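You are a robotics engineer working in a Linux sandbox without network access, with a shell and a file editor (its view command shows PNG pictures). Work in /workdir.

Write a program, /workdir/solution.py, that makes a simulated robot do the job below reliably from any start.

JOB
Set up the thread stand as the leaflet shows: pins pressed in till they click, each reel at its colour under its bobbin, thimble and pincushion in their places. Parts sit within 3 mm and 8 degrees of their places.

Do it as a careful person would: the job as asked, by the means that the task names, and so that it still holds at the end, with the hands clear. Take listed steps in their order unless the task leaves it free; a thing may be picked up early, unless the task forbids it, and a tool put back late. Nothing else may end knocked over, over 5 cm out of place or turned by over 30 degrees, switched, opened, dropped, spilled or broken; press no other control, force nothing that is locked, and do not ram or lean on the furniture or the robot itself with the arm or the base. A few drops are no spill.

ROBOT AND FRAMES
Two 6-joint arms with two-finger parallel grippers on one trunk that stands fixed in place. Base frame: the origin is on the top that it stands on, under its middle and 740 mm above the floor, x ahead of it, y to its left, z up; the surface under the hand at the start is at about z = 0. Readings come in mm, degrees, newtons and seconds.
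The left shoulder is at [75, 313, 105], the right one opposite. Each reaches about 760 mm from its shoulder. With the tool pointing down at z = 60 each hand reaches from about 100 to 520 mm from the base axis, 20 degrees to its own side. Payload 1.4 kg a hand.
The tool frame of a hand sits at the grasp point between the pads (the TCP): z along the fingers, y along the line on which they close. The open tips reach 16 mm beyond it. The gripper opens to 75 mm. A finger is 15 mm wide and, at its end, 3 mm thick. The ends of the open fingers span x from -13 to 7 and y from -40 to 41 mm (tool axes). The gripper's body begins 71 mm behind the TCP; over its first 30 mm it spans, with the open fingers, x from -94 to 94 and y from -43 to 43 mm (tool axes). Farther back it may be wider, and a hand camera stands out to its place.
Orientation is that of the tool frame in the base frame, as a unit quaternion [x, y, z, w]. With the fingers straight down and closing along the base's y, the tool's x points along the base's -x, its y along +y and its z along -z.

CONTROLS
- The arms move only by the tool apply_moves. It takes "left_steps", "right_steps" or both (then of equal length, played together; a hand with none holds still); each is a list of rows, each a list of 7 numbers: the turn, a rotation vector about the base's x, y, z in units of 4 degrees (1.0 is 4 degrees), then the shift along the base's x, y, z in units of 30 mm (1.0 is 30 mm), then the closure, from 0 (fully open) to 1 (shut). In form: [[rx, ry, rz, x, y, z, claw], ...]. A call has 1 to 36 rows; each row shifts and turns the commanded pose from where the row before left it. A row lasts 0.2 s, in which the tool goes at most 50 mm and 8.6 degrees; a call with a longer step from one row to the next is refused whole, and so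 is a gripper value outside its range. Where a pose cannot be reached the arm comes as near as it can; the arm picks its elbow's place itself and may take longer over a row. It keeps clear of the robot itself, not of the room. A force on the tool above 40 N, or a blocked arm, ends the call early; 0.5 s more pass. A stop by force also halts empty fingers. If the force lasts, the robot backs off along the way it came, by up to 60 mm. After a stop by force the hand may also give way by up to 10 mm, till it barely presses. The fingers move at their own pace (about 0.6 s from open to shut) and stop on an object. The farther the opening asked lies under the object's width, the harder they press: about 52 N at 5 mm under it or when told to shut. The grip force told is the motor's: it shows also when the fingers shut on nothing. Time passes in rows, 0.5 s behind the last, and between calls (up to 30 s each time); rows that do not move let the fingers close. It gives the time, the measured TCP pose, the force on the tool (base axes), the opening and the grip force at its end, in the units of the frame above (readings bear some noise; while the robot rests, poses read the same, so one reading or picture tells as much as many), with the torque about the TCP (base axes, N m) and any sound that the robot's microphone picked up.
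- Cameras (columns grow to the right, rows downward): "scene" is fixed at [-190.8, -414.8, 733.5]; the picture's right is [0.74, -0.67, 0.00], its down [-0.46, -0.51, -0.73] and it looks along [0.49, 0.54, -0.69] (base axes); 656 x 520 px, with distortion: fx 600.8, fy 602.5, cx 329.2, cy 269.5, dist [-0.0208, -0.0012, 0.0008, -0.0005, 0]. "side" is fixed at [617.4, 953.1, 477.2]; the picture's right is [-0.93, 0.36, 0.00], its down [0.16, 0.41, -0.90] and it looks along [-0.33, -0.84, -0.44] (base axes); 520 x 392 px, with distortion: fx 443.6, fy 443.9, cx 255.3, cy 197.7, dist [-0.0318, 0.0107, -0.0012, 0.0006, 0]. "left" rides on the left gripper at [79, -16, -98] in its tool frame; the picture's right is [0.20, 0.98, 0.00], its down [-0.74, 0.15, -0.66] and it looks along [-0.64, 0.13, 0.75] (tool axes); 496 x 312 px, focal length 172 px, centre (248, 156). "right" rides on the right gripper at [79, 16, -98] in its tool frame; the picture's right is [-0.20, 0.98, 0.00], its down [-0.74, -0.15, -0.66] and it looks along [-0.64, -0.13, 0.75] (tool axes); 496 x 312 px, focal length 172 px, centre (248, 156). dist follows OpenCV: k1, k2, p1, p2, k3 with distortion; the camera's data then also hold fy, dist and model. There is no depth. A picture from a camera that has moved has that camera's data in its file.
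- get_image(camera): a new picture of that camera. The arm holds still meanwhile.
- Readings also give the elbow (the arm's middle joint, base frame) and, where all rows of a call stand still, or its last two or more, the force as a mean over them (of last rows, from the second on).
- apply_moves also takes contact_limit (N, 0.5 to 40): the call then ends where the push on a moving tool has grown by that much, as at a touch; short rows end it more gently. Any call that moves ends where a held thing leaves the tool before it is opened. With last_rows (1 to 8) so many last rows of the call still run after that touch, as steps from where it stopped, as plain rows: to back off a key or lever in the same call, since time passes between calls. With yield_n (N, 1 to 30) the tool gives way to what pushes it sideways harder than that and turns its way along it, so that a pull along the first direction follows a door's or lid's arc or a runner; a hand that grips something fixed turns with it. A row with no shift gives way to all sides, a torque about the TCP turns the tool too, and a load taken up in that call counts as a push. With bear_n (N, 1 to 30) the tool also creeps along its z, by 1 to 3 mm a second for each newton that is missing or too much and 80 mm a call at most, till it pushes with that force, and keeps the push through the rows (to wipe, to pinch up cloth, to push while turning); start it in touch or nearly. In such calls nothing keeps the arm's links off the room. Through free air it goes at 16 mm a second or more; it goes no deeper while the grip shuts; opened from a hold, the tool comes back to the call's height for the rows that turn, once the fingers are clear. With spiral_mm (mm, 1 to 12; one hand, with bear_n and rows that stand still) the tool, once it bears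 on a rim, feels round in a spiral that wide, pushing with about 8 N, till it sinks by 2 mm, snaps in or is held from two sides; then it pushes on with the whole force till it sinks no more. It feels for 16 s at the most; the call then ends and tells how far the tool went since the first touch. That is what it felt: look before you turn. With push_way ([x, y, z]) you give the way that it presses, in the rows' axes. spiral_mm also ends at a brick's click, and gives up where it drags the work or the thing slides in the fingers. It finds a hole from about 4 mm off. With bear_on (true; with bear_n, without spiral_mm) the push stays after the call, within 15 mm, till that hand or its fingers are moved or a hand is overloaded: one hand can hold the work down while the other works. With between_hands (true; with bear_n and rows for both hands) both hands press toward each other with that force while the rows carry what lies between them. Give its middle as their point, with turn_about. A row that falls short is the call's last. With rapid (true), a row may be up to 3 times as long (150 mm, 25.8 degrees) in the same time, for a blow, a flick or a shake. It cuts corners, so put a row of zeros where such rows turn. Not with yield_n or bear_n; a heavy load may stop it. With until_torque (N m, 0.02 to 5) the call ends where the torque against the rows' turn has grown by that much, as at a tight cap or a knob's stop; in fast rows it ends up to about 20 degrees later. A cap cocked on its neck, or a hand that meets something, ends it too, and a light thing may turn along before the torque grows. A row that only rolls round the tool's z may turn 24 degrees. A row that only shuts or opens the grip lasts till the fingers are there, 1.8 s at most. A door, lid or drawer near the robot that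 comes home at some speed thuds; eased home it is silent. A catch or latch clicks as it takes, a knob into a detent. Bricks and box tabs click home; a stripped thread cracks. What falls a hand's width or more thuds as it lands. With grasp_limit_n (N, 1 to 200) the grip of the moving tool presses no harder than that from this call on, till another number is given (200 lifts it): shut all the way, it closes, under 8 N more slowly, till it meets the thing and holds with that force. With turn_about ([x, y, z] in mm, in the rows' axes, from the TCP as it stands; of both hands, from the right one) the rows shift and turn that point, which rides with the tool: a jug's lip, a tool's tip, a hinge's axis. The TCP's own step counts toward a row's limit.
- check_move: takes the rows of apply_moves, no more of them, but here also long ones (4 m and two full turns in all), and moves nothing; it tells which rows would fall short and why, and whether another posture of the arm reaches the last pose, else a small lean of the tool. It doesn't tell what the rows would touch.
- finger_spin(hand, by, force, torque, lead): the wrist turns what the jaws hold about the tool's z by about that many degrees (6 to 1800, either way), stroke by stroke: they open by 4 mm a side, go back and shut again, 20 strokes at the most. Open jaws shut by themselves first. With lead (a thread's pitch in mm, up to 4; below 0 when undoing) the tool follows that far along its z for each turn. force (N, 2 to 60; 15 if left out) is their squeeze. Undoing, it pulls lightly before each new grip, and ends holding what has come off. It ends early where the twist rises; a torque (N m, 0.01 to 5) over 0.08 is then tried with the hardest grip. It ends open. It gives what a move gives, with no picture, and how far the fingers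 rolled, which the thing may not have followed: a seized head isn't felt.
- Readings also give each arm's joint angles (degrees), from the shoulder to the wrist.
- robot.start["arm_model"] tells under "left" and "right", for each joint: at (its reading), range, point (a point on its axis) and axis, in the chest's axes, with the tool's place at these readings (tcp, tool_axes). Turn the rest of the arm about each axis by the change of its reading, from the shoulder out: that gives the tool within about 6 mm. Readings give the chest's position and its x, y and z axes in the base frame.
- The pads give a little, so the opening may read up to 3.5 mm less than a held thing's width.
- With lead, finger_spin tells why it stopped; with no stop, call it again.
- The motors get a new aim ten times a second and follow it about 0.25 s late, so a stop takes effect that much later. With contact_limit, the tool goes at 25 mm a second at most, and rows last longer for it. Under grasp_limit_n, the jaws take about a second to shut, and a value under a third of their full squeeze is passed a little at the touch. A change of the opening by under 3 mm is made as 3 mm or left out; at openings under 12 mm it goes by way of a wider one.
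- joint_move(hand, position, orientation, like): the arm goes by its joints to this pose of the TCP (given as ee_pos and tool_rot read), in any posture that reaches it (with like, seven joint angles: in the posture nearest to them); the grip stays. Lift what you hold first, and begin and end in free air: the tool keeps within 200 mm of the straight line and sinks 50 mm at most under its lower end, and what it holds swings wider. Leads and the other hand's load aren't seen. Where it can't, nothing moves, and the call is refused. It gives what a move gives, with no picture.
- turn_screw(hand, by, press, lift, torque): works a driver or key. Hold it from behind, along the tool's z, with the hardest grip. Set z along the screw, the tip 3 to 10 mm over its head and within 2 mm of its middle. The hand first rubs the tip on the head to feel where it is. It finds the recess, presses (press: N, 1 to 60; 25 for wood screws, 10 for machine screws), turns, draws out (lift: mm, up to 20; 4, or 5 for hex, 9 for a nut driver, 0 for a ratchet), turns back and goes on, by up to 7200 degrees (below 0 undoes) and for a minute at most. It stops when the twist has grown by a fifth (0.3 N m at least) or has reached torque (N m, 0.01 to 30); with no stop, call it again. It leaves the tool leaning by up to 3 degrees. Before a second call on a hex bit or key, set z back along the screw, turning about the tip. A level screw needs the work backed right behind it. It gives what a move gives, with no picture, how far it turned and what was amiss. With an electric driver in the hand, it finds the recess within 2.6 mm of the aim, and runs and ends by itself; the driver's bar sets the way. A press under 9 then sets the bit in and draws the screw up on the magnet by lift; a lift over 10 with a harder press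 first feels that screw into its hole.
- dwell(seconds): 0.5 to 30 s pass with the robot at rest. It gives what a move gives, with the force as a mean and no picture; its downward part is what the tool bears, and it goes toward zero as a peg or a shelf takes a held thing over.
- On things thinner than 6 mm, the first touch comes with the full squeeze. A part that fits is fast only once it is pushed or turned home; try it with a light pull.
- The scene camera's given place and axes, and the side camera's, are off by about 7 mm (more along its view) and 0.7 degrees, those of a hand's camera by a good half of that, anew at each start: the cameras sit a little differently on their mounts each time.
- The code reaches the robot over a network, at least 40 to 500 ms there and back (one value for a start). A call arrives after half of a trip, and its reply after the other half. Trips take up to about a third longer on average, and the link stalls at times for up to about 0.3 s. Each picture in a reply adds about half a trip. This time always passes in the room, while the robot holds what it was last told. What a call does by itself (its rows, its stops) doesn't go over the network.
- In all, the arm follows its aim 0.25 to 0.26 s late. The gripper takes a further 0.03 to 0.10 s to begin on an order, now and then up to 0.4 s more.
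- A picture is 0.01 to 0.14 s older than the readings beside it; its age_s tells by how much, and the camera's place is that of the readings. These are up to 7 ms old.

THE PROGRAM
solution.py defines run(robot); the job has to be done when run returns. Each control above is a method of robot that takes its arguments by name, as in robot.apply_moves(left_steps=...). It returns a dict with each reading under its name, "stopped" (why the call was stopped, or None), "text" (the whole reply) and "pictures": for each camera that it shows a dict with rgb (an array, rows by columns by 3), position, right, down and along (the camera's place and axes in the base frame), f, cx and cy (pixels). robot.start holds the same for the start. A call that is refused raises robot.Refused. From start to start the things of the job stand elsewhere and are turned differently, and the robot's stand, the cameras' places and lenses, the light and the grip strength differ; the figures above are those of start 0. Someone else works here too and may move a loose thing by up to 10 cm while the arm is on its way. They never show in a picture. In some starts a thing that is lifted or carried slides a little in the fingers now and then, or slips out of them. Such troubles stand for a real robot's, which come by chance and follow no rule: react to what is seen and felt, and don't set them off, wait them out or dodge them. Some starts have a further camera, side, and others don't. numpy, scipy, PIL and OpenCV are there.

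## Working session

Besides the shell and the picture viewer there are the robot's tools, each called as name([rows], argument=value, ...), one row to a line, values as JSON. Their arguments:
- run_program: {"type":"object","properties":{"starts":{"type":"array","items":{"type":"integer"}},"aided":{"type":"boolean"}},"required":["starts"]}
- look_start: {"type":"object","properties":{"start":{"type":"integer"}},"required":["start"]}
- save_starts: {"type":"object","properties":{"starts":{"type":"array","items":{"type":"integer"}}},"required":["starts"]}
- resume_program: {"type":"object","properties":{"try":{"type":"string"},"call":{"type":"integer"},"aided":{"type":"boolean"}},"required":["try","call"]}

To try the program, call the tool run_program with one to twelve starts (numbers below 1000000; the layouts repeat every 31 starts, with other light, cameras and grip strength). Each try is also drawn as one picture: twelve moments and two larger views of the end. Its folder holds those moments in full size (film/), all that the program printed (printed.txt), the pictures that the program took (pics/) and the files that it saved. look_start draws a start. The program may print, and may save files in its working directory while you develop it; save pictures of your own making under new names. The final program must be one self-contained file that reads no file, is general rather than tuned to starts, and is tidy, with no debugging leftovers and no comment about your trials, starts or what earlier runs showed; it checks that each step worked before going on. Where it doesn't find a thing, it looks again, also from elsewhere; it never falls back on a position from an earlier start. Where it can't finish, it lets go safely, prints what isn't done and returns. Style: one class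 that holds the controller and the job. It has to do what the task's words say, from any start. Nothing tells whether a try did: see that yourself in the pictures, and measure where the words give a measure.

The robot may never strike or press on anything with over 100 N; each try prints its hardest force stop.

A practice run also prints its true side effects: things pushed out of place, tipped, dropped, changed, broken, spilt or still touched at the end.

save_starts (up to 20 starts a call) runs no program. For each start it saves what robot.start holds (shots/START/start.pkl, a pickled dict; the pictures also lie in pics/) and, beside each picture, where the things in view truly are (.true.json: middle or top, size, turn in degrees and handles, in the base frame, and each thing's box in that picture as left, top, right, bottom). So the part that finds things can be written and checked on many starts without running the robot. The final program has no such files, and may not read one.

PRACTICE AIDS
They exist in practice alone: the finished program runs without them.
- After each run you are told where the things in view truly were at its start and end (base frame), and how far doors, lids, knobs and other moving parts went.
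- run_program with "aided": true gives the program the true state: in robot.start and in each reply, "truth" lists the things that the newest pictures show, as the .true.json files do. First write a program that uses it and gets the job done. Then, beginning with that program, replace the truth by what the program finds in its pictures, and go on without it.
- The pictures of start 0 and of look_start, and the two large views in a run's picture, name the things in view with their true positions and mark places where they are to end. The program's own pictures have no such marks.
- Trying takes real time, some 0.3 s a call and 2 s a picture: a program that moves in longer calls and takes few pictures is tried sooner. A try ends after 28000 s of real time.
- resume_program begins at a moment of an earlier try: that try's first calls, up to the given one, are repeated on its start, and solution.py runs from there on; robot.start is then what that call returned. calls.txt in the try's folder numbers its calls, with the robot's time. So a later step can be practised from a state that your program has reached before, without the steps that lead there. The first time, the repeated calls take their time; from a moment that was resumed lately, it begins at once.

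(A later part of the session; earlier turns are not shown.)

```bash
cd /workdir && cat src/5_job.py
```

```text
    # ---------------------------------------------------------------- finding everything

    def park(self, hand, work=(0, 0)):
        """Rests an arm clear of a place of work. The other arm goes first if it is in the way."""
        goal, other = self.parking(hand, work), other_than(hand)
        if np.abs(self.true_joints(hand) - goal).max() > 6 * DEG:
            path = self.clearance(hand, goal[None], FULL_GAP)[0] > 4 and self.path_to(hand, goal)
            if path:
                self.drive(hand, path)
            else:
                self.note("other first", other)
                self.travel(other, self.parking(other))
                self.travel(hand, goal)

    def fixed_views(self):
        return [self.view_of(name, self.robot.get_image(camera=name)["pictures"][name]) for name in self.cameras]

    def withdraw(self, hand):
        """Raises an arm from where it starts, while nothing is known of the table, and folds it."""
        self.get_in_step(hand)
        self.look(hand)
        start = self.true_joints(hand)
        self.drive(hand, np.linspace(start, start - [0, 22 * DEG, 0, 0, 0, 0], 9)[1:])
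        self.travel(hand, FOLDED)

    def survey(self, first_views):
        """Finds the furniture with the fixed cameras, then looks around with both hands."""
        views = first_views + self.fixed_views()
        for hand, side in SIDES.items():
            self.travel(hand, FOLDED - [20 * side * DEG, 0, 0, 0, 0, 0])
        views += self.fixed_views()
        self.find_furniture(views, [self.stand, self.leaflet, self.holder])
        fixed, views = views, views + self.look_around()
        if sum(dot.sightings > 0 for dot in self.dots) < 4:
            self.find_furniture(views, [self.stand])
            views = fixed + self.look_around()
        self.find_furniture([view for view in views if view.name in self.cameras], [self.leaflet])
        self.find_furniture(views, [self.holder])
        for view in fixed:
            self.see(view)

    def look_around(self, sought=None):
        """Looks over the table with both hands and the fixed cameras, or until a sought thing is seen."""
        views = []
        for hand in SIDES:
            self.park(hand)
        for hand in SIDES:
            views += [self.look(name) for name in self.cameras if sought]
            for lookout in LOOKOUTS:
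                if any(sought in view.seen for view in views):
                    return views
                views += self.look_from(hand, *lookout)
            self.park(hand)
        return views + [self.look(name) for name in self.cameras]

    def look_for(self, thing):
        """Looks from several sides where a thing should be. Tells whether it is to be seen there."""
        return any(thing in view.seen for view in self.views_of(self.middle_of(thing)))

    def views_of(self, place):
        """Takes pictures of a place from several sides, one whenever it is asked for."""
        for hand in sorted(SIDES, key=lambda name: length(place - shoulder(name))):
            x, y, _ = (place - shoulder(hand)) * [1, SIDES[hand], 0]
            out = np.hypot(x, y)
            for yaw in (0, 70, -70) if out < 650 else ():
                yield from self.look_from(hand, np.arctan2(y, x) / DEG, np.clip(out - 20, 200, 380), yaw,
                                          np.clip(out / 10 - 20, 8, 25))

    def look_from(self, hand, bearing, out, yaw, tilt):
        """Looks from high over the table, if the hand can get there."""
        arm, bearing, yaw = self.arms[hand], bearing * SIDES[hand] * DEG, yaw * SIDES[hand] * DEG
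        self.park(other_than(hand))
        if not arm.load:
            arm.opening = FULL_GAP
        for height in (185, 170, 155):
            place = shoulder(hand) + [out * np.cos(bearing), out * np.sin(bearing), height]
            joints = self.posture(hand, place, attitude(bearing + yaw, tilt * DEG))
            if self.leeway(hand, joints) > 2 * DEG:
                if self.clearance(hand, joints[None], max(arm.gap, arm.opening), load=arm.load) > 18:
                    if not self.attempt(self.travel, hand, joints):
                        return [self.look(hand)]
                break
        return []

    def find_again(self, frame):
        """Finds the stand or the holder after it has been moved."""
        self.loosen(frame, 40, 10 * DEG)
        self.find_furniture(self.look_around(), [frame])
        for thing in self.things:
            if thing.frame is frame:
                thing.misses = 0
        for name in self.cameras:
            self.look(name)

    # ---------------------------------------------------------------- taking

    def see_load(self, view, thing):
        """Measures how the held thing sits in the fingers, also after it has slid in them.

        A pin looks alike all along its length, so how far it has slid is left to the touch.
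        """
        (place, tool), grip = view.tool, thing.grip
        foot, axis, slack = place + tool @ grip.foot, tool @ grip.axis, np.diag(grip.slack) @ np.kron(np.eye(2), tool.T)
        clear = self.clear_of(view, thing, foot, axis, *self.solids())
        best = self.fit(view, thing, foot, axis, clear, slack, place) or Record(support=0)
        if best.support < 0.6 and thing.kind != "pin":
            fits = [self.fit(view, thing, foot - slide * UP, axis, clear, 2 * slack, place) 
                    for slide in span(-6, max(18, thing.height - 12), 3)]
            slid = max(filter(None, fits), key=lambda fit: fit.support, default=best)
            if slid.support > max(best.support + 0.2, 0.55):
                self.note("slid", thing.foot, thing.axis, (slid.foot - place) @ tool, slid.axis @ tool, best.support, slid.support)
                best, grip.foot, grip.axis = slid, (slid.foot - place) @ tool, slid.axis @ tool
        self.note("load", best.support and best.amounts, best.support)
        if best.support > 0.45:
            thing.foot, thing.axis = (best.foot - place) @ tool, best.axis @ tool

    def above(self, plan, rise):
        """The place of the TCP at some height on its way down to a thing."""
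        return self.pose_of(plan.thing)[0] - plan.tool @ plan.hold + rise * plan.way

    def approach(self, plan, slack):
        """Brings the open hand over a thing, if the robot lets it go on from there with some slack to all sides."""
        hand, thing = plan.hand, plan.thing
        foot, axis = self.pose_of(thing)
        places = [self.above(plan, share * self.lift(thing, axis)) for share in (1, 0.7, 0.45, 0.2)]
        places += [self.above(plan, 0) + slack * np.r_[aside, -0.4] for aside in ((1, 0), (0, 1), (-1, 0), (0, -1))]
        postures = self.posture(hand, np.array(places), plan.tool)
        work = np.r_[foot[:2], self.floor_under(thing, foot, axis)]
        if not self.clearance(hand, postures[:4], plan.gap, work, None, [thing]).min() > 1:
            return False
        self.park(other_than(hand), foot)
        if abs(self.arms[hand].opening - plan.gap) > 3:
            self.set_gap(hand, plan.gap)
        path = self.path_to(hand, postures[0], postures[1:])
        if path:
            thing.tried.append((hand, plan.tool, foot))
            self.drive(hand, path)
        return bool(path)

    def descend(self, plan):
        """Lowers the hand to the thing under it. Tells if it did, which it does not if the plan no longer fits."""
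        thing, hand, tool = plan.thing, plan.hand, plan.tool
        planned, sightings = self.pose_of(thing), thing.sightings
        self.look(hand, thing)
        foot, axis = self.pose_of(thing)
        if not thing.misses and (length(foot - planned[0]) > 6 or length(axis - planned[1]) > 8 * DEG):
            thing.tried.pop()
            return False
        require(thing.misses < 2, "it is not where it was seen")
        high = min(self.lift(thing, axis) - 6, thing.height + 6 - GRIPS[thing.kind][1] * axis[2])
        for rise in (high, 0 if plan.gap else 6):
            for _ in range(3):
                with contextlib.suppress(RuntimeError):
                    self.glide(hand, self.above(plan, rise), tool)
                    self.trim(hand, plan.hold, self.above(plan, rise), tool, 1.2)
                require(not self.bumped, f"the {hand} arm was stopped")
                self.look(hand, thing if rise == high else None)
                off = length(self.above(plan, rise) - self.tool_pose(hand)[0])
                self.note("take", rise, thing.misses, self.above(plan, rise) - self.tool_pose(hand)[0])
                faint = thing.sightings > sightings and thing.kind in ("pin", "thimble")
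                require(rise < high or not thing.misses or faint, "it is not where it was seen")
                require(length(self.pose_of(thing)[0] - foot) < 6, "it has been moved")
                if off < (3.5 if rise else 1.6):
                    break
            require(off < 6, "the fingers do not get to it")
        return True

    def drag(self, plan):
        """Rests the shut fingers on the thing under them and slides it to where it has more room."""
        thing, hand, foot = plan.thing, plan.hand, self.pose_of(plan.thing)[0]
        for place in self.above(plan, 0) - span(0, 6, 1.5)[:, None] * UP:
            self.glide(hand, place, plan.tool, 2, True)
            if self.tool_pose(hand)[0][2] > place[2] + 2:
                break
        steps = turn(2, YAWS)[:, None, :, 0] * span(0, 55, 5)[:, None]
        joints = np.nan_to_num(self.posture(hand, place + steps, plan.tool))
        room = prism_distance((foot + steps)[..., None, :], self.solids([thing])[1], flat=True).min(-1)
        clear = np.array([self.clearance(hand, path, 0, foot, None, [thing]) for path in joints])
        score = np.minimum(room, 50).mean(1) + 2 * np.minimum(clear, 8).mean(1)
        best = np.argmax(np.where(self.leeway(hand, joints).min(1) > 0, score, -np.inf))
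        self.note("drag", steps[best, -1], room[best].round(), clear[best].round())
        self.leave_loose(thing, foot + steps[best, -1] / 2, UP, 15)
        self.drive(hand, joints[best], True)
        self.note("pulled", self.tool_pose(hand)[0] + plan.tool @ plan.hold - foot, self.reply[f"{hand}_ft_force"])
        self.glide(hand, self.tool_pose(hand)[0] + 35 * backing(plan.tool, 0.45), plan.tool, touching=True)
        self.look(hand, thing)
        self.note("dragged", foot, self.pose_of(thing)[0], thing.misses)

    def take(self, plan):
        """Picks up the thing between the fingers."""
        thing, hand, arm = plan.thing, plan.hand, self.arms[plan.hand]
        if thing.kind == "pin" and not standing(thing.axis):
            self.glide(hand, self.above(plan, 0) - 4 * UP, plan.tool, 2, True)
        if abs(plan.tool[2, 1]) > 0.1:
            self.set_gap(hand, 0, 4)
        self.set_gap(hand, 0)
        self.note("shut", arm.gap)
        if not 0.75 * GRIPS[thing.kind][0] - 1.2 < arm.gap < GRIPS[thing.kind][0] + 1.5:
            thing.fallen, thing.misses = True, 2
            require(False, "the fingers missed it")
        (foot, axis), (place, tool) = self.pose_of(thing), self.tool_pose(hand)
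        thing.hand, thing.done, thing.misses, arm.load = hand, False, 0, thing
        centred = tool * [1, 0, 1]
        thing.foot, thing.axis = self.foot_first(thing, (foot - place) @ centred, unit(axis @ centred))
        thing.grip = Record(foot=thing.foot, axis=thing.axis, up=tool[2], tries=0,
                            slack=GRIP_SLACK * (1 if standing(axis) and abs(tool[2, 1]) < 0.1 else 2))
        self.glide(hand, place + self.lift(thing, axis) * plan.way, tool, 4)
        self.look(hand)
        thing.tried.pop()

    # ---------------------------------------------------------------- placing

    def offset(self, thing, seat):
        """Where a thing's foot is, counted from its seat."""
        return self.pose_of(thing)[0] - self.in_frame(seat.frame, seat.point)

    def stance_at(self, thing, seat):
        """The best tool axes with which the held thing goes onto a seat, or None."""
        up = thing.axis if seat.upright else thing.grip.up
        cost, tools = self.seatings(thing.hand, thing, thing.foot[None], up[None], seat)
        self.note("stance", cost.min(), tools[0, cost.argmin()][:, 0], tools[0, cost.argmin()][:, 2])
        return tools[0, cost.argmin()] if np.isfinite(cost).any() else None

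    def carry(self, thing, seat, tool):
        """Takes the held thing to over a seat. For a pin, a stance from which the robot allows the push comes first."""
        hand, foot = thing.hand, self.in_frame(seat.frame, seat.point)
        thing.tried.append((hand, tool, foot))
        self.park(other_than(hand), foot)
        over, down = self.posture(hand, foot + np.outer([seat.rise, 0], UP) - tool @ thing.foot, tool)
        pushed = thing.kind == "pin" and seat.entry and len(thing.tried) < 4
        self.travel(hand, over, down + lead_for(down[None], 22) if pushed else ())

    def check_stand(self, thing):
        """Looks at the stand past a held thing. If it is not seen where it was, finds it anew and breaks off."""
        former = self.in_frame(self.stand, HOLES)
        for doubt in (0, 15):
            self.loosen(self.stand, doubt, 0.5 * doubt * DEG)
            if sum(mark.frame is self.stand for mark in self.look(thing.hand).seen) > 1:
                return
        self.recover(thing.hand)
        self.find_again(self.stand)
        require(length(self.in_frame(self.stand, HOLES) - former).max() < 12, "the stand has been moved")
        thing.grip.tries += 1
        raise RuntimeError("the camera does not see past it")

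    def move_foot(self, thing, seat, offset, tool, touching=False):
        """Brings the held thing's foot to an offset from its seat."""
        tool = uprighting(tool @ thing.axis) @ tool if seat.upright else tool
        place = self.in_frame(seat.frame, seat.point) + offset - tool @ thing.foot
        self.glide(thing.hand, place, tool, 2.5 if length(offset - self.offset(thing, seat)) < 20 else 5, touching)
        if not touching:
            self.trim(thing.hand, thing.foot, place, tool, 0.35 * seat.play + 0.2)
        return self.offset(thing, seat)

    def press_home(self, thing, seat):
        """Presses a pin harder and harder while it is in its hole. Tells whether it has clicked."""
        hand, start, self.heard = thing.hand, self.offset(thing, seat), ""
        for force, highest in ((10, 9.5), (16, 6), (22, 4), (28, 0)):
            self.drive(hand, [self.true_joints(hand)] * 6, True, force * np.array([0.4, 0.6, 0.8, 1, 1, 1]))
            reached = self.offset(thing, seat)
            self.note("press", force, reached, self.reply[f"{hand}_ft_force"], self.heard)
            slid = reached[2] < -9 or length((reached - start)[:2]) > 9
            if "snap" in self.heard or slid or reached[2] > highest:
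                break
        self.drive(hand, [self.true_joints(hand)] * 4, True, force * np.array([0.5, 0.2, 0, 0]))
        if "snap" in self.heard:
            return True
        thing.grip.tries += slid
        require(not slid, "it has slid in the fingers")
        require(reached[2] > 4, "it does not click")
        return False

    def enter(self, thing, seat, tool):
        """Dabs for the seat's opening, each time where it is likeliest to be, and pushes the thing home."""
        hand, spots = thing.hand, grid(span(-6, 6, 0.4), span(-6, 6, 0.4), [0])
        sight = unit(tool @ (thing.foot - camera_mount(hand)[0])) * [1, 1, 0]
        errors = length(spots - 0.45 * np.outer(spots @ sight, sight))
        chance = np.exp(-0.5 * (errors / 0.9) ** 2) + 0.03 * np.exp(-0.5 * (errors / 2.7) ** 2)

        def finds(places):
            return 0.92 / (1 + (length(places[..., None, :2] - spots[:, :2]) / seat.play) ** 6)

        for _ in range(10):
            aim = spots[np.argmax(finds(spots) @ chance)]
            for _ in range(3):
                self.move_foot(thing, seat, aim + (seat.entry + 4) * UP, tool)
                self.check_stand(thing)
                off = self.offset(thing, seat)
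                self.note("hover", aim, off, self.pose_of(thing)[1] / DEG, 0)
                require(thing.kind == "pin" or length((off - aim)[:2]) < 7, "something is in its way")
                if length((off - aim)[:2]) < 0.5 * seat.play + 0.3 or off[2] > seat.entry + 6:
                    break
            touch = self.move_foot(thing, seat, aim + (seat.entry - 6.5) * UP, tool, True)
            self.note("dab", touch, self.reply[f"{hand}_ft_force"])
            if touch[2] > seat.entry + 2.5:
                thing.grip.foot = thing.grip.foot - thing.grip.axis * (touch[2] - seat.entry)
                thing.foot = thing.foot - thing.axis * (touch[2] - seat.entry)
            elif thing.kind == "pin":
                if self.press_home(thing, seat):
                    return
            elif touch[2] < seat.entry - 3:
                middle = np.average(spots, 0, chance * finds(touch))
                down = self.move_foot(thing, seat, middle + (0.7 if thing.kind in ALIKE else -0.5) * UP, tool, True)
                self.note("down", down, self.reply[f"{hand}_ft_force"])
                require(length(down[:2]) < 6, "it went down beside its seat")
                if down[2] < max(4, seat.entry - 9):
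                    return
            chance *= 1 - finds(touch) * (touch[2] <= seat.entry + 2.5)
            self.move_foot(thing, seat, self.offset(thing, seat) * [1, 1, 0] + (seat.entry + 5) * UP, tool, True)
        require(False, "it does not go in")

    def centre(self, thing, seat):
        """Shifts a held thing that is on its pin to the middle of its seat. The pin gives way in its hole."""
        for _ in range(3):
            self.look(thing.hand)
            off, (place, tool) = self.offset(thing, seat), self.tool_pose(thing.hand)
            self.note("centre", off)
            if not 1.2 < length(off[:2]) < 6:
                break
            self.trim(thing.hand, thing.foot, place - off + max(off[2], 0.7) * UP, tool, 0.7)

    def put(self, thing, seat, tool):
        """Seats the held thing on the stand and lets go of it."""
        self.loosen(self.stand, 0.3, 0.1 * DEG)
        self.carry(thing, seat, tool)
        self.check_stand(thing)
        thing.grip.tries += 1
        self.enter(thing, seat, tool)
        if thing.kind in ALIKE:
            self.centre(thing, seat)
        self.note("seated", self.offset(thing, seat), self.tool_pose(thing.hand)[1][:, 0], self.state[self.stand.slot][2] / DEG)
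        if thing.kind == "pin":
            self.leave_seated(thing, seat)
            self.let_go(thing, seat.rise)
        else:
            self.suppose(seat)
            self.let_go(thing, seat.rise)
            self.confirm([seat])

    @staticmethod
    def leave_seated(thing, seat):
        thing.frame, thing.foot, thing.axis, thing.tried, seat.thing = seat.frame, seat.point, UP, [], thing
        thing.done, thing.fallen = True, False

    def suppose(self, seat):
        """Notes that a thing should be on its seat, but has yet to be seen there."""
        self.leave_loose(seat.choices[0], self.in_frame(seat.frame, seat.point), UP, 5)

    def confirm(self, seats):
        """Counts loose things as seated once they are seen on their seats.

        One that is twice seen beside its seat has to be taken anew, and one that is not to be seen is lost.
        """
        for seat in seats:
            thing, beside = seat.choices[0], False
            for _ in itertools.chain([None], self.views_of(self.middle_of(thing))):
                self.note("confirm", thing.name, self.offset(thing, seat), self.spread_of(thing.own, self.spread))
                if self.spread_of(thing.own, self.spread) > 3:
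                    continue
                if self.on_seat(thing, seat):
                    self.leave_seated(thing, seat)
                    break
                if beside:
                    thing.fallen = True
                    break
                self.suppose(seat)
                beside = True
            else:
                self.lose(thing)

    def on_seat(self, thing, seat):
        return standing(thing.axis) and length(self.offset(thing, seat)) < 6

    def lose(self, thing):
        """Notes that a thing has fallen from where it was."""
        self.leave_loose(thing, self.pose_of(thing)[0] * [1, 1, 0], UP, 40)
        thing.hand, thing.own.known, thing.tried, thing.fallen = None, False, [], True

    def spot_at(self, thing, spot, upright):
        """A place on the table for the held thing, as a seat."""
        height = 0 if upright else -self.floor_under(thing, np.zeros(3), uprighting(thing.grip.up) @ thing.axis)
        place, axes = self.frame_pose(self.stand)
        return Record(frame=self.stand, point=(spot * [1, 1, 0] + height * UP - place) @ axes, entry=0, rise=40,
                      upright=upright)

    def set_aside(self, thing, goal):
        """Sets the held thing down on a clear spot, upright if it can, from where it can go on to its goal."""
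        options, thing.detours = [], thing.detours + 1
        for upright in (True, False)[thing.kind == "pin":]:
            for spot in self.free_spots(thing.hand, self.in_frame(goal.frame, goal.point)):
                seat = self.spot_at(thing, spot, upright)
                tool = self.stance_at(thing, seat)
                if tool is not None:
                    onward = self.plans(thing, self.in_frame(seat.frame, seat.point), tool @ thing.axis, goal)
                    options.append((onward[0].cost if onward else np.inf, seat, tool))
                    if options[-1][0] < 12:
                        break
            if options:
                break
        require(options, "there is no room to set it down")
        _, seat, tool = min(options, key=lambda option: option[0])
        self.carry(thing, seat, tool)
        self.look(thing.hand)
        self.set_down(thing, seat, tool)

    def set_down(self, thing, seat=None, tool=None):
        """Lowers the held thing until it rests, on a seat or else right under the hand, and lets go of it.

        One that did not go onto the stand may not have been held as was thought, so it has to be found anew.
        """
        if not seat:
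            seat, tool = self.spot_at(thing, self.pose_of(thing)[0], False), self.tool_pose(thing.hand)[1]
        for height in span(self.offset(thing, seat)[2] - 8, -3, 7):
            if self.move_foot(thing, seat, height * UP, tool, True)[2] > height + 4:
                break
        foot, axis = self.pose_of(thing)
        axis = UP if axis[2] > 0.9 else inclined(axis, PIN_SLOPE * (thing.kind == "pin"))
        self.leave_loose(thing, foot - self.floor_under(thing, foot, axis) * UP, axis, 3)
        thing.fallen |= thing.kind == "pin"
        self.let_go(thing, seat.rise)
        if thing.grip.tries and thing.kind != "pin":
            thing.fallen, thing.misses = True, 2

    def leave_loose(self, thing, foot, axis, spread):
        """Notes that a thing rests somewhere by itself."""
        middle = foot + axis * thing.height / 2
        self.set_frame(thing.own, [middle[0], middle[1], 0], [spread, spread, DEG])
        thing.frame, thing.axis, thing.done, thing.misses = thing.own, axis, False, 0
        thing.foot = foot - middle * [1, 1, 0]

    def let_go(self, thing, rise):
        """Opens the fingers, raises them clear and looks at the thing."""
        hand, arm = thing.hand, self.arms[thing.hand]
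        thing.hand, arm.load, thing.misses = None, None, 0
        self.set_gap(hand, arm.gap + 13)
        place, tool = self.tool_pose(hand)
        self.glide(hand, place + rise * UP, tool, 6)
        self.look(hand, thing)
        self.note("placed", thing.name, thing.misses)
```

```bash
cd /workdir && cat src/6_work.py src/2_room.py
```

```text
    # ---------------------------------------------------------------- the job

    def seat_at(self, choices, surface, base=None):
        """A place on the stand for one of some things. It may rest on what another seat holds."""
        kind = choices[0].kind
        height, entry, play = FITS[kind]
        return Record(choices=choices, base=base, thing=None, trouble="an earlier step is not done", frame=self.stand,
                      point=surface + height * UP, entry=entry, play=play, upright=True,
                      rise=max(entry + 16, SIZES[kind][1] + 9 - GRIPS[kind][1]))

    @staticmethod
    def filled(seat):
        return seat.thing is not None and seat.thing.done

    def attempt(self, step, *arguments):
        """Runs a step. If it breaks off, brings the hands into a safe state and gives the trouble."""
        try:
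            return step(*arguments)
        except Exception as trouble:
            self.note("TROUBLE", repr(trouble)[:200], self.reply["stopped"], self.heard)
            self.loosen(self.stand, 2, 0.5 * DEG)
            for hand in SIDES:
                    self.recover(hand)
            return str(trouble)

    def recover(self, hand):
        """Takes stock of what a hand holds and raises it clear."""
        arm = self.arms[hand]
        self.get_in_step(hand)
        if arm.load and not self.has(hand, arm.load):
            self.lose(arm.load)
            arm.load = None
            self.take_readings(self.robot.dwell(seconds=3))
        if not arm.load and arm.opening == 0:
            self.set_gap(hand, arm.gap + 16)
        place, tool = self.tool_pose(hand)
        options = []
        for way in (backing(tool, run) for run in ((0,) if arm.load else (0, 0.6, 1.5))):
            places = place + span(0, 90, 10)[:, None] * unit(way)
            joints = self.posture(hand, places, tool)
            count = max(np.cumprod(self.leeway(hand, joints) > 0).sum(), 1)
            clear = np.minimum(self.clearance(hand, joints[:count], arm.gap, load=arm.load), 14).round()
            best = clear.argmax()
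            options.append((clear[best] + 3 * (clear[:best + 1].min() - clear[0]), places[best]))
        goal = max(options, key=lambda option: option[0])[1]
        if goal[2] > place[2]:
            self.glide(hand, goal, tool, touching=True)

    def find(self, thing):
        """Searches for a thing: first where it was, then all over the table, then for it lying anyhow."""
        if not thing.fallen:
            if not (thing.frame.known and self.look_for(thing)):
                self.look_around(thing)
            if thing.frame.known and not thing.misses:
                return
        known, thing.searches = thing.frame.known or thing.fallen, thing.searches + 1
        self.lose(thing)
        if not (known and self.look_closely(thing)) and self.track_down(thing, self.look_around()):
            self.look_closely(thing)
        thing.searches *= not thing.frame.known

    def look_closely(self, thing):
        views = [*itertools.islice(self.views_of(self.middle_of(thing)), 3), *map(self.look, self.cameras)]
        return self.track_down(thing, views)

    def fetch(self, choices, seat):
        """Picks up one of some things, a fallen one or else the handiest, by a hold that suits the seat."""
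        if any(thing.frame is self.holder and thing.misses > 1 for thing in choices):
            self.find_again(self.holder)
        for thing in choices:
            if (not thing.frame.known or thing.misses > 1) and thing.searches < 4:
                self.find(thing)
                if not thing.frame.known and thing.kind != "pin":
                    self.suppose(seat)
        choices = sorted((thing for thing in choices if thing.frame.known), key=lambda thing: not thing.fallen)
        require(choices, "it is not to be seen")
        if choices[0].kind != "pin" and self.on_seat(choices[0], seat):
            self.suppose(seat)
            self.confirm([seat])
            return
        plans = []
        for thing in choices:
            plans += self.plans(thing, *self.pose_of(thing), seat)
            if any(plan.cost < 1 or thing.fallen and len(thing.tried) < 3 for plan in plans):
                break
        cramped = min((plan.onward for plan in plans), default=0) + CRAMPED
        if not any(plan.cost < cramped for plan in plans):
            plans += self.extractions(choices[0], cramped)
        plan = self.first_allowed(plans)
        if not plan:
            self.look_for(choices[0])
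            require(False, "no hand can take it")
        self.note("plan", plan.thing.name, plan.cost, plan.hand, plan.tool[:, 2], plan.way, plan.gap, *self.pose_of(plan.thing))
        if self.descend(plan):
            (self.take if plan.gap else self.drag)(plan)

    def first_allowed(self, plans):
        """Approaches by the best plan that the robot allows, and gives it."""
        return next((plan for slack, count in ((5, 12), (1, 50)) for plan in self.varied(plans, count)
                     if self.approach(plan, slack)), None)

    def advance(self, seat):
        """Brings a thing to a seat, or a step nearer to it. A grip that has failed is made anew."""
        if not self.held():
            self.fetch([thing for thing in seat.choices if not thing.done], seat)
        for thing in self.held():
            tool = self.stance_at(thing, seat)
            if tool is None or thing.grip.tries > (thing.kind == "pin"):
                self.set_aside(thing, seat)
            else:
                self.put(thing, seat, tool)

    def held(self):
        return [arm.load for arm in self.arms.values() if arm.load]

    def fill(self, seat):
        """Works on a seat until it is filled or the tries are used up, and ends with empty hands."""
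        for _ in range(8):
            if not self.filled(seat):
                seat.trouble = self.attempt(self.advance, seat) or "it did not get to its seat"
        for _ in range(3):
            for thing in self.held():
                self.attempt(self.set_aside, thing, seat)
        for thing in self.held():
            self.attempt(self.set_down, thing)

    def assemble(self):
        """Fills the seats in the leaflet's order, checks them all, and mends what is amiss. Gives what is not done."""
        pins = [self.seat_at(self.pins, hole) for hole in HOLES]
        reels = [self.seat_at([reel], *rest) for reel, *rest in zip(self.reels, HOLES, pins)]
        bobbins = [self.seat_at([bobbin], *rest) for bobbin, *rest in zip(self.bobbins, HOLES, reels)]
        others = [self.seat_at([self.thimble], PEG), self.seat_at([self.cushion], RECESS)]
        for _ in range(2):
            for seat in pins * 2 + reels * 2 + bobbins * 2 + others * 2:
                if not self.held() and (seat.base is None or self.filled(seat.base)):
                    self.fill(seat)
            seated = [seat for seat in bobbins + others if self.filled(seat)]
            for seat in seated:
                self.suppose(seat)
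            if not self.attempt(self.confirm, seated) and all(map(self.filled, seated)):
                break
        names = [f"the pin at {colour}" for colour in COLOURS] + [s.choices[0].name for s in reels + bobbins + others]
        return [f"{name}: {seat.trouble}" for name, seat in zip(names, pins + reels + bobbins + others)
                if not self.filled(seat)]

    def work(self):
        """Does the job, takes the hands clear, and prints what could not be done."""
        views = [self.view_of(name, self.robot.start["pictures"][name]) for name in self.cameras]
        for hand in SIDES:
            self.attempt(self.withdraw, hand)
        if all(self.attempt(self.survey, views) for _ in range(3)):
            undone = ["the whole job: the hands could not look over the table"]
        else:
            undone = self.assemble()
        for hand in SIDES:
            self.attempt(self.park, hand)
        for line in undone:
            print("Not done:", line)

    def note(self, *words):
        pass


def run(robot):
    ThreadStandJob(robot).work()
    # ---------------------------------------------------------------- the room

    def solids(self, leave_out=()):
        """What stands on the table, as prisms, with the frame or thing that each belongs to."""
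        found = [(None, solid) for solid in body_solids(map(self.base, SIDES))]

        def block(frame, middle, top, half, **more):
            if frame.known:
                x, y, _ = self.in_frame(frame, np.array([*middle, 0]))
                found.append((frame, prism(x, y, top, half=half, yaw=self.state[frame.slot][2], **more)))

        block(self.stand, (0, 0), 24, (135, 73.5))
        block(self.stand, (0, 36.5), 48, (135, 37), bottom=24)
        block(self.stand, PEG[:2], 38, (0, 0), radius=5.5, bottom=24)
        block(self.holder, (0, 0), 20, (75, 45))
        block(self.leaflet, (72, 0), 139, (72, 213), slope=1 / np.tan(LEAFLET_LEAN))
        block(self.leaflet, (190, 0), 139, (46, 213), slope=-3.0)
        for thing in self.parts:
            if thing.frame.known and not thing.hand and thing not in leave_out:
                foot, axis = self.pose_of(thing)
                x, y, z = foot + axis * thing.height / 2
                rise = abs(axis[2]) * thing.height / 2 + length(axis[:2]) * thing.radius
                half = length(axis[:2]) * thing.height / 2
                found.append((thing, prism(x, y, z + rise, thing.radius, (max(half - thing.radius / 2, 0), 0),
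                                           np.arctan2(axis[1], axis[0]), z - rise)))
        return [owner for owner, _ in found], np.array([solid for _, solid in found])

    def widen(self, place, radius):
        """Takes it that no wall comes nearer to a place than a radius."""
        self.bounds = np.maximum(self.bounds, BEARINGS @ place + radius)

    def from_walls(self, balls):
        return (self.bounds - balls[..., :3] @ BEARINGS.T - balls[..., 3:]).min((-1, -2))

    def parking(self, hand, work=(0, 0)):
        """The resting posture that is swung as far to the arm's own side as the walls and a place of work allow."""
        swings = np.outer([75, 60, 45, 30, 15, 0], [SIDES[hand] * DEG, 0, 0, 0, 0, 0])
        postures = np.r_[FOLDED + swings, RAISED + swings]
        balls = self.arm_balls(postures, shoulder(hand))[:, 2:]
        room = np.minimum((length(balls[..., :2] - work[:2]) - balls[..., 3]).min(1), 85)
        return postures[np.argmax(np.where((self.from_walls(balls) > 10) | (postures == FOLDED).all(1), room, -np.inf))]

    @staticmethod
    def arm_balls(joints, base):
        """Balls (x, y, z, radius) that cover an arm's links from the shoulder on; the last is for the hand."""
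        places, axes, tool = chain(joints, base)
        balls = [(places[..., 1, :] + (places[..., 2, :] - places[..., 1, :]) * s, r)
                 for s, r in zip(span(0, 1, 1 / 6), (49, 41, 33, 34, 36, 52, 68))]
        balls += [(places[..., 2, :] + (places[..., 3, :] - places[..., 2, :]) * s, 48) for s in span(0.2, 1, 0.2)]
        balls += [(places[..., 4, :] + 78 * axes[..., 4, :], 38)]
        balls += [(places[..., 6, :] + tool @ [-44, 0, z], r) for z, r in ((-205, 44), (-166, 44), (-120, 34))]
        balls += [(places[..., 6, :] + tool @ [-20, 0, -55], 105)]
        return np.stack([np.concatenate([p, np.full(p.shape[:-1] + (1,), r)], -1) for p, r in balls], -2)

    @staticmethod
    def hand_parts(hand, gap):
        """Points on the two fingers, the gripper's body and its camera, in the tool frame."""
        body = np.r_[grid(span(-92, 2, 8), span(-48, 48, 8), [-62]), grid([-92, 2], span(-48, 48, 8), [-75, -88]),
                     grid(span(-92, 2, 8), [-48, 48], [-75, -88])]
        eye, axes = camera_mount(hand)
        camera = np.r_[eye + grid(span(-12, 12, 6), span(-12, 12, 6), [-4, -26]) @ axes.T,
                       grid(span(0, 72, 8), [-10 * SIDES[hand]], [-112])]
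        return [finger(gap, 1), finger(gap, -1), body, camera]

    @staticmethod
    def from_solids(points, balls, solids):
        """How far the points of a hand and the balls of its forearm, in several postures, are from solids."""
        links, tops = balls[:, 5:-1], solids[:, 7] + np.abs(solids[:, 8]) * solids[:, 3]
        tall = solids[tops > (links[..., 2] - links[..., 3]).min() - 40]
        least = (prism_distance(links[..., None, :3], tall) - links[..., 3:]).min((1, 2), initial=50)
        low, high = points.min(1) - 35, points.max(1) + 35
        for solid, top in zip(solids, tops):
            extent = np.hypot(solid[3], solid[4]) + solid[5]
            close = ((low[:, :2] < solid[:2] + extent) & (high[:, :2] > solid[:2] - extent)).all(1)
            close &= (low[:, 2] < top) & (high[:, 2] > solid[6])
            if close.any():
                least[close] = np.minimum(least[close], prism_distance(points[close], solid).min(1))
        return least

    @staticmethod
    def from_arms(points, balls, far):
        """How far a hand is from its own upper arm, and hand and arm from the balls of the other arm."""
        least = (length(balls[:, 3:-1, None, :3] - far[:, :3]) - balls[:, 3:-1, None, 3] - far[:, 3]).min((1, 2))
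        for ball in [*np.swapaxes(balls[:, :5], 0, 1), *np.broadcast_to(far[:, None], (len(far), len(balls), 4))]:
            close = length(ball[:, :3] - balls[:, -1, :3]) < 170 + ball[:, 3]
            apart = length(points[close, ::2] - ball[close, None, :3]).min(1) - ball[close, 3]
            least[close] = np.minimum(least[close], apart)
        return least

    def clearance(self, hand, joints, gap, work=None, load=None, leave_out=()):
        """How far an arm, in each of several postures, stays from the table, the things and the robot.

        At a place of work, the fingertips may come close to its floor and the other arm counts as parked. The robot
        guards itself by its motors' readings, so the postures that these tell have to be clear of it as well.
        """
        def placed(postures, base, parts, step):
            place, tool = forward(postures, base)
            points = place[:, None] + np.concatenate(parts)[::step] @ np.swapaxes(tool, 1, 2)
            return points, self.arm_balls(postures, base)

        parts, other = self.hand_parts(hand, gap), other_than(hand)
        far, floor = (self.true_joints(other), 0) if work is None else (self.parking(other, work), work[2])
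        if load:
            rings = grid(span(0, load.height, 6), np.arange(8) * np.pi / 4)
            parts.append(load.foot + rings[:, :1] * load.axis
                         + load.radius * np.c_[np.cos(rings[:, 1]), np.sin(rings[:, 1])] @ across(load.axis))
        points, balls = placed(self.motor_joints(hand, joints), shoulder(hand), parts[:4], 3)
        far_balls, bases = self.arm_balls(self.motor_joints(other, far), shoulder(other)), [*map(shoulder, SIDES)]
        guarded = np.minimum(self.from_solids(points, balls, np.r_[body_solids(bases), skirts(bases)]),
                             self.from_arms(points, balls, far_balls))
        points, balls = placed(joints, self.base(hand), parts, 2 if work is None else 1)
        if work is not None:
            tips = points[:, :2 * len(parts[0]), 2]
            tips[(tips > floor + 1) & (tips < floor + 10)] = floor + 10
        return np.min([0.45 * guarded + 4.5, points[..., 2].min(1) - min(floor, 0), self.from_walls(balls),
                       self.from_solids(points, balls, self.solids(leave_out)[1]),
                       self.from_arms(points, balls, self.arm_balls(far, self.base(other)))], 0)

    def leeway(self, hand, joints):
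        """How far postures are from the ends of the joints, a straight elbow and a wrist over the shoulder."""
        valid = np.isfinite(joints).all(-1)
        joints = np.nan_to_num(joints)
        motors = self.motor_joints(hand, joints) + self.arms[hand].bias
        margin = np.minimum(np.minimum(motors - LIMITS[0], LIMITS[1] - motors).min(-1), motors[..., 2] + 62 * DEG)
        wrist = chain(motors)[0][..., 4, :2]
        out = wrist[..., 0] * np.cos(motors[..., 0]) + wrist[..., 1] * np.sin(motors[..., 0])
        return np.where(valid & (out > 70), margin, -1.0)

    # ---------------------------------------------------------------- plans

    def route(self, hand, goal, margin=16):
        """The postures of a short way to a goal posture that keeps clear of everything, or None."""
        arm, start = self.arms[hand], self.true_joints(hand)
        gap = arm.gap if arm.load else max(arm.gap, arm.opening)
        ends = np.array([start, goal])
        (end_places, end_tools), tight = forward(ends), self.clearance(hand, ends, gap, load=arm.load)
        bars = np.minimum(12 * DEG, 0.6 * length(self.motor_joints(hand, ends)[:, None] - arm.barred).min(0))

        def free(joints):
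            away = length(forward(joints)[0][:, None] - end_places)
            needed = np.minimum(margin, (tight - 1.5 + 0.15 * away).min(1))
            barred = length(self.motor_joints(hand, joints)[:, None] - arm.barred) < bars
            return ((self.clearance(hand, joints, gap, load=arm.load) >= needed) & ~barred.any(1)
                    & (self.leeway(hand, joints) > min(DEG, self.leeway(hand, ends).min() - DEG)))

        def passable(first, last):
            line = np.linspace(first, last, int(np.abs(last - first).max() / (1.5 * DEG)) + 3)
            return free(line[1::5]).all() and free(line).all()

        if passable(start, goal):
            return ends
        lifts = np.zeros((11, 6))
        lifts[:, 1:4] = np.radians([[-6, 0, 0], [-12, 0, 0], [-20, 0, 0], [-30, 0, 0], [0, -10, 0], [0, -22, 0],
                                    [-14, 10, 0], [-28, 18, 0], [-42, 22, 0], [8, -20, 8], [0, -12, -14]])
        shares = self.random.uniform(-0.15, 1.15, (90, 6))
        spread = start + shares * (goal - start)
        spread[:, 0] += self.random.normal(0, 12 * DEG, 90)
        spread[:, 1:4] = self.random.uniform(np.radians([-45, -35, -40]), np.radians([15, 25, -7]), (90, 3))
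        asides = inverse(end_places + grid([-45, 0, 45], [-45, 0, 45], [25])[:, None], end_tools).reshape(-1, 6)
        nodes = np.r_[start + lifts, goal + lifts, asides[np.isfinite(asides).all(1)], spread, arm.trail]
        nodes = np.r_[ends, nodes[free(nodes)]]
        costs = length((nodes[:, None] - nodes) * [1, 1.2, 1.2, 0.7, 0.6, 0.4]) + 0.15
        costs[0, 1] = costs[1, 0] = 0
        checked = set()
        for _ in range(250):
            before = dijkstra(costs, indices=0, return_predecessors=True)[1]
            if before[1] < 0:
                break
            way = [1]
            while way[0]:
                way.insert(0, before[way[0]])
            for a, b in zip(way, way[1:]):
                if (a, b) not in checked:
                    if not passable(nodes[a], nodes[b]):
                        costs[a, b] = costs[b, a] = 0
                        break
                    checked.add((a, b))
            else:
                return nodes[way]
        return None

    @staticmethod
    def floor_under(thing, foot, axis):
        return foot[2] + min(axis[2] * thing.height, 0) - thing.radius * length(axis[:2])

    def holds(self, thing, foot, axis, higher, aside, lean=0):
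        """The ways to take a thing: the tool's axes by hold and yaw, and its foot and axis in the tool frame."""
        if standing(axis):
            tilts, height, below = TILTS, GRIPS[thing.kind][1] + higher, foot
            tools = attitude(YAWS, tilts[:, None], lean * DEG)
        else:
            tilts, height = np.tile(TILTS, 2), max(thing.radius - 9, 1.6) + min(higher, thing.radius / 3)
            below = foot + axis * (GRIPS[thing.kind][2] + aside * thing.height / 45)
            below[2] = max(below[2] - thing.radius - 2.5, self.floor_under(thing, foot, axis))
            tools = attitude(np.arctan2(axis[1], axis[0]) + np.repeat([0, np.pi], len(TILTS)), tilts)[:, None]
        up = tools[:, 0, 2]
        pad = np.clip(-3 + 6 * np.clip(tilts / (40 * DEG), -1, 1) + aside, -10, 4)[:, None] * [1, 0, 0] + 11 * UP
        lowest = np.minimum(up @ [7, 0, 16], up @ [-13, 0, 16])
        feet = pad - up * (height + (pad * up).sum(1) - lowest)[:, None] + (foot - below) @ tools[:, 0]
        return tools, feet, axis @ tools[:, 0]

    @staticmethod
    def foot_first(thing, foot, axis):
        """Of a held thing whose ends are alike, counts the end that points out of the fingers as its foot."""
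        flip = (axis[..., 2:] > 0) & (thing.kind in ALIKE)
        return foot + flip * axis * thing.height, np.where(flip, -axis, axis)

    def stances(self, hand, thing, tools, feet, foot, floor, rise, gap):
        """The cost of each hold and yaw for having a thing's foot at a place, and for lifting it off."""
        places = foot - (tools @ feet[:, None, :, None])[..., 0]
        low, high = self.posture(hand, places, tools), self.posture(hand, places + rise, tools)
        leeway = np.minimum(self.leeway(hand, low), self.leeway(hand, high))
        good, cost = leeway > 2.5 * DEG, np.full(leeway.shape, np.inf)
        if good.any():
            beneath = [part for part in self.parts if part.done and length((self.pose_of(part)[0] - foot)[:2]) < 5]
            batches = np.array_split(np.r_[low[good], high[good]], good.sum() // 100 + 1)
            clear = np.concatenate([self.clearance(hand, joints, gap, np.r_[foot[:2], floor], None, [thing, *beneath])
                                    for joints in batches]).reshape(2, -1).min(0)
            cost[good] = (np.where(clear > 1.5, np.maximum(10 - clear, 0) ** 2 / 6, np.inf)
                          + np.maximum(7 - leeway[good] / DEG, 0) ** 2 / 12
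                          + (low[good, 4] / (45 * DEG)) ** 2 + (low[good, 5] / (110 * DEG)) ** 2
                          + (np.maximum(-low[good, 2] - 30 * DEG, 0) / (25 * DEG)) ** 2)
        for used, tool, place in thing.tried:
            if used == hand and length(place - foot) < 15:
                cost += 8 * np.exp(-((tools - tool) ** 2).sum((-1, -2)) / 0.3)
        return cost

    def seatings(self, hand, thing, feet, ups, seat):
        """The costs and tool axes, by hold and yaw, for seating a thing with a direction of the tool upward.

        A camera that looks almost level cannot tell distances well, and does not see a pin's hole. The fingers hide
        those of the stand's marks that lie straight beyond them.
        """
        tools, foot = turn(2, YAWS) @ (uprighting(ups @ DOWN) @ DOWN)[:, None], self.in_frame(seat.frame, seat.point)
        cost = self.stances(hand, thing, tools, feet, foot, foot[2] if seat.entry else -5, seat.rise * UP,
                            GRIPS[thing.kind][0] + 12)
        if seat.entry and (thing.kind == "pin" or thing.kind in STEEPEST and not thing.detours):
            cost[ups[:, 0] < -np.sin(STEEPEST[thing.kind])] = np.inf
        marks = unit((foot - self.in_frame(self.stand, HOLES)) * [1, 1, 0])
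        hidden = (unit(tools[..., 0] * [1, 1, 0]) @ marks.T > 0.85).sum(-1)
        return cost + np.maximum(hidden - 3, 0) * (seat.entry > 0), tools

    def plans(self, thing, foot, axis, seat):
        """The ways of taking a thing to a seat, if need be by way of the table, the best first.

        Where room is short, the hand opens less, comes in along its fingers, and takes the thing higher up or
        with the edge of its pads.
        """
        options, (width, _, _, higher) = [], GRIPS[thing.kind]
        for extra, spare, run, *hold in ((0, 16, 0, 0, 0), (1, 14, 0.6, 0, 0), (2, 12, 1.5, 0, 0),
                                         (3, 10, 1.2, higher, 0), (6, 10, 1.5, 0, 8), (6, 10, 1.5, 0, -8)):
            if any(option.cost < extra + 1 for option in options):
                break
            tools, feet, axes = self.holds(thing, foot, axis, *hold)
            held_feet, held_axes = self.foot_first(thing, feet, axes)
            awkward = np.minimum(((np.arctan2(-held_axes[:, 0], -held_axes[:, 2]) - 10 * DEG) / (25 * DEG)) ** 2, 20)
            for hand in SIDES:
                found = self.reaches(hand, thing, foot, axis, tools, feet, width + spare, run)
                rows, onward = sorted({option.row for option in found}), np.zeros(len(feet))
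                if rows:
                    onward[rows] = self.seatings(hand, thing, held_feet[rows], held_axes[rows], seat)[0].min(1)
                onward = np.minimum(onward, np.inf if thing.kind == "pin" and standing(axis) else DETOUR) + awkward
                for option in found:
                    option.onward = onward[option.row]
                    option.cost += extra + option.onward
                options += [option for option in found if np.isfinite(option.cost)]
        return sorted(options, key=lambda option: option.cost)

    def reaches(self, hand, thing, foot, axis, tools, feet, gap, run):
        """Those of some holds that a hand can get to, on a slant with some run unless the thing is in a socket."""
        ways = backing(tools, run * (thing.frame is thing.own))
        cost = self.stances(hand, thing, tools, feet, foot, self.floor_under(thing, foot, axis),
                            self.lift(thing, axis) * ways, gap)
        good = np.isfinite(cost)
        eyes = foot + (tools @ (camera_mount(hand)[0] - feet)[:, None, :, None])[good][..., 0]
        sights = np.linspace(foot + axis * thing.height * 0.7, eyes, 12)[1:, :, None]
        cost[good] += 4 * (prism_distance(sights, self.solids([thing])[1]) < 0).any((0, 2))
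        return [Record(cost=cost[i, j], thing=thing, hand=hand, row=i, tool=tools[i, j], hold=feet[i], way=ways[i, j],
                       gap=gap) for i, j in np.argwhere(good)]

    def extractions(self, thing, cost):
        """The ways of getting a cramped thing out: a bobbin under the shut fingers, a thimble between leaning ones."""
        (foot, axis), (width, height, _, higher), options = self.pose_of(thing), GRIPS[thing.kind], []
        styles = {"bobbin": [(0, 1.2, thing.height - height, -8, 0)],
                  "thimble": [(width + spare, 0.45, higher + more, aside, lean) for lean in span(-30, 30, 10)
                              for spare, more, aside in ((14, 0, 0), (7, 2, 0), (7, 2, 8))]}
        for (gap, run, *hold), hand in itertools.product(styles.get(thing.kind, []) * standing(axis), SIDES):
            tools, feet, _ = self.holds(thing, foot, axis, *hold)
            rows = (TILTS < 0) | (gap > 0)
            options += self.reaches(hand, thing, foot, axis, tools[rows], feet[rows], gap, run)
        for option in options:
            option.cost += cost + 2 * (0 < option.gap < width + 10)
        return options

    @staticmethod
    def varied(options, count):
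        """The best of some options one after the other, each unlike those before it."""
        costs, tools = np.array([option.cost for option in options]), np.array([option.tool for option in options])
        for _ in range(min(count, len(options))):
            best = costs.argmin()
            yield options[best]
            same = [option.hand == options[best].hand and option.thing is options[best].thing for option in options]
            costs += 5 * np.exp(-((tools - tools[best]) ** 2).sum((1, 2)) / 0.1) * same
            costs[best] = np.inf

    @staticmethod
    def lift(thing, axis):
        """How far over its grip the hand stays while it travels."""
        return max(thing.height + 12, 52) - GRIPS[thing.kind][1] if standing(axis) else 45

    def free_spots(self, hand, goal):
        """Clear places on the table in easy reach of a hand, well apart, those near a goal first."""
        spots, chosen = grid(span(130, 430, 25), span(-420, 420, 25), [0]), []
        room = prism_distance(spots[:, None], self.solids()[1], flat=True).min(1)
        room = np.minimum(room, (self.bounds - spots @ BEARINGS.T).min(1) - 100)
        cost = (length(spots - goal) + 2 * np.abs(length(spots - shoulder(hand)) - 300) - 4 * np.minimum(room, 90))
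        for spot in spots[room > 40][np.argsort(cost[room > 40])]:
            if len(chosen) < 10 and all(length(spot - other) > 70 for other in chosen):
                chosen.append(spot)
        return chosen
```

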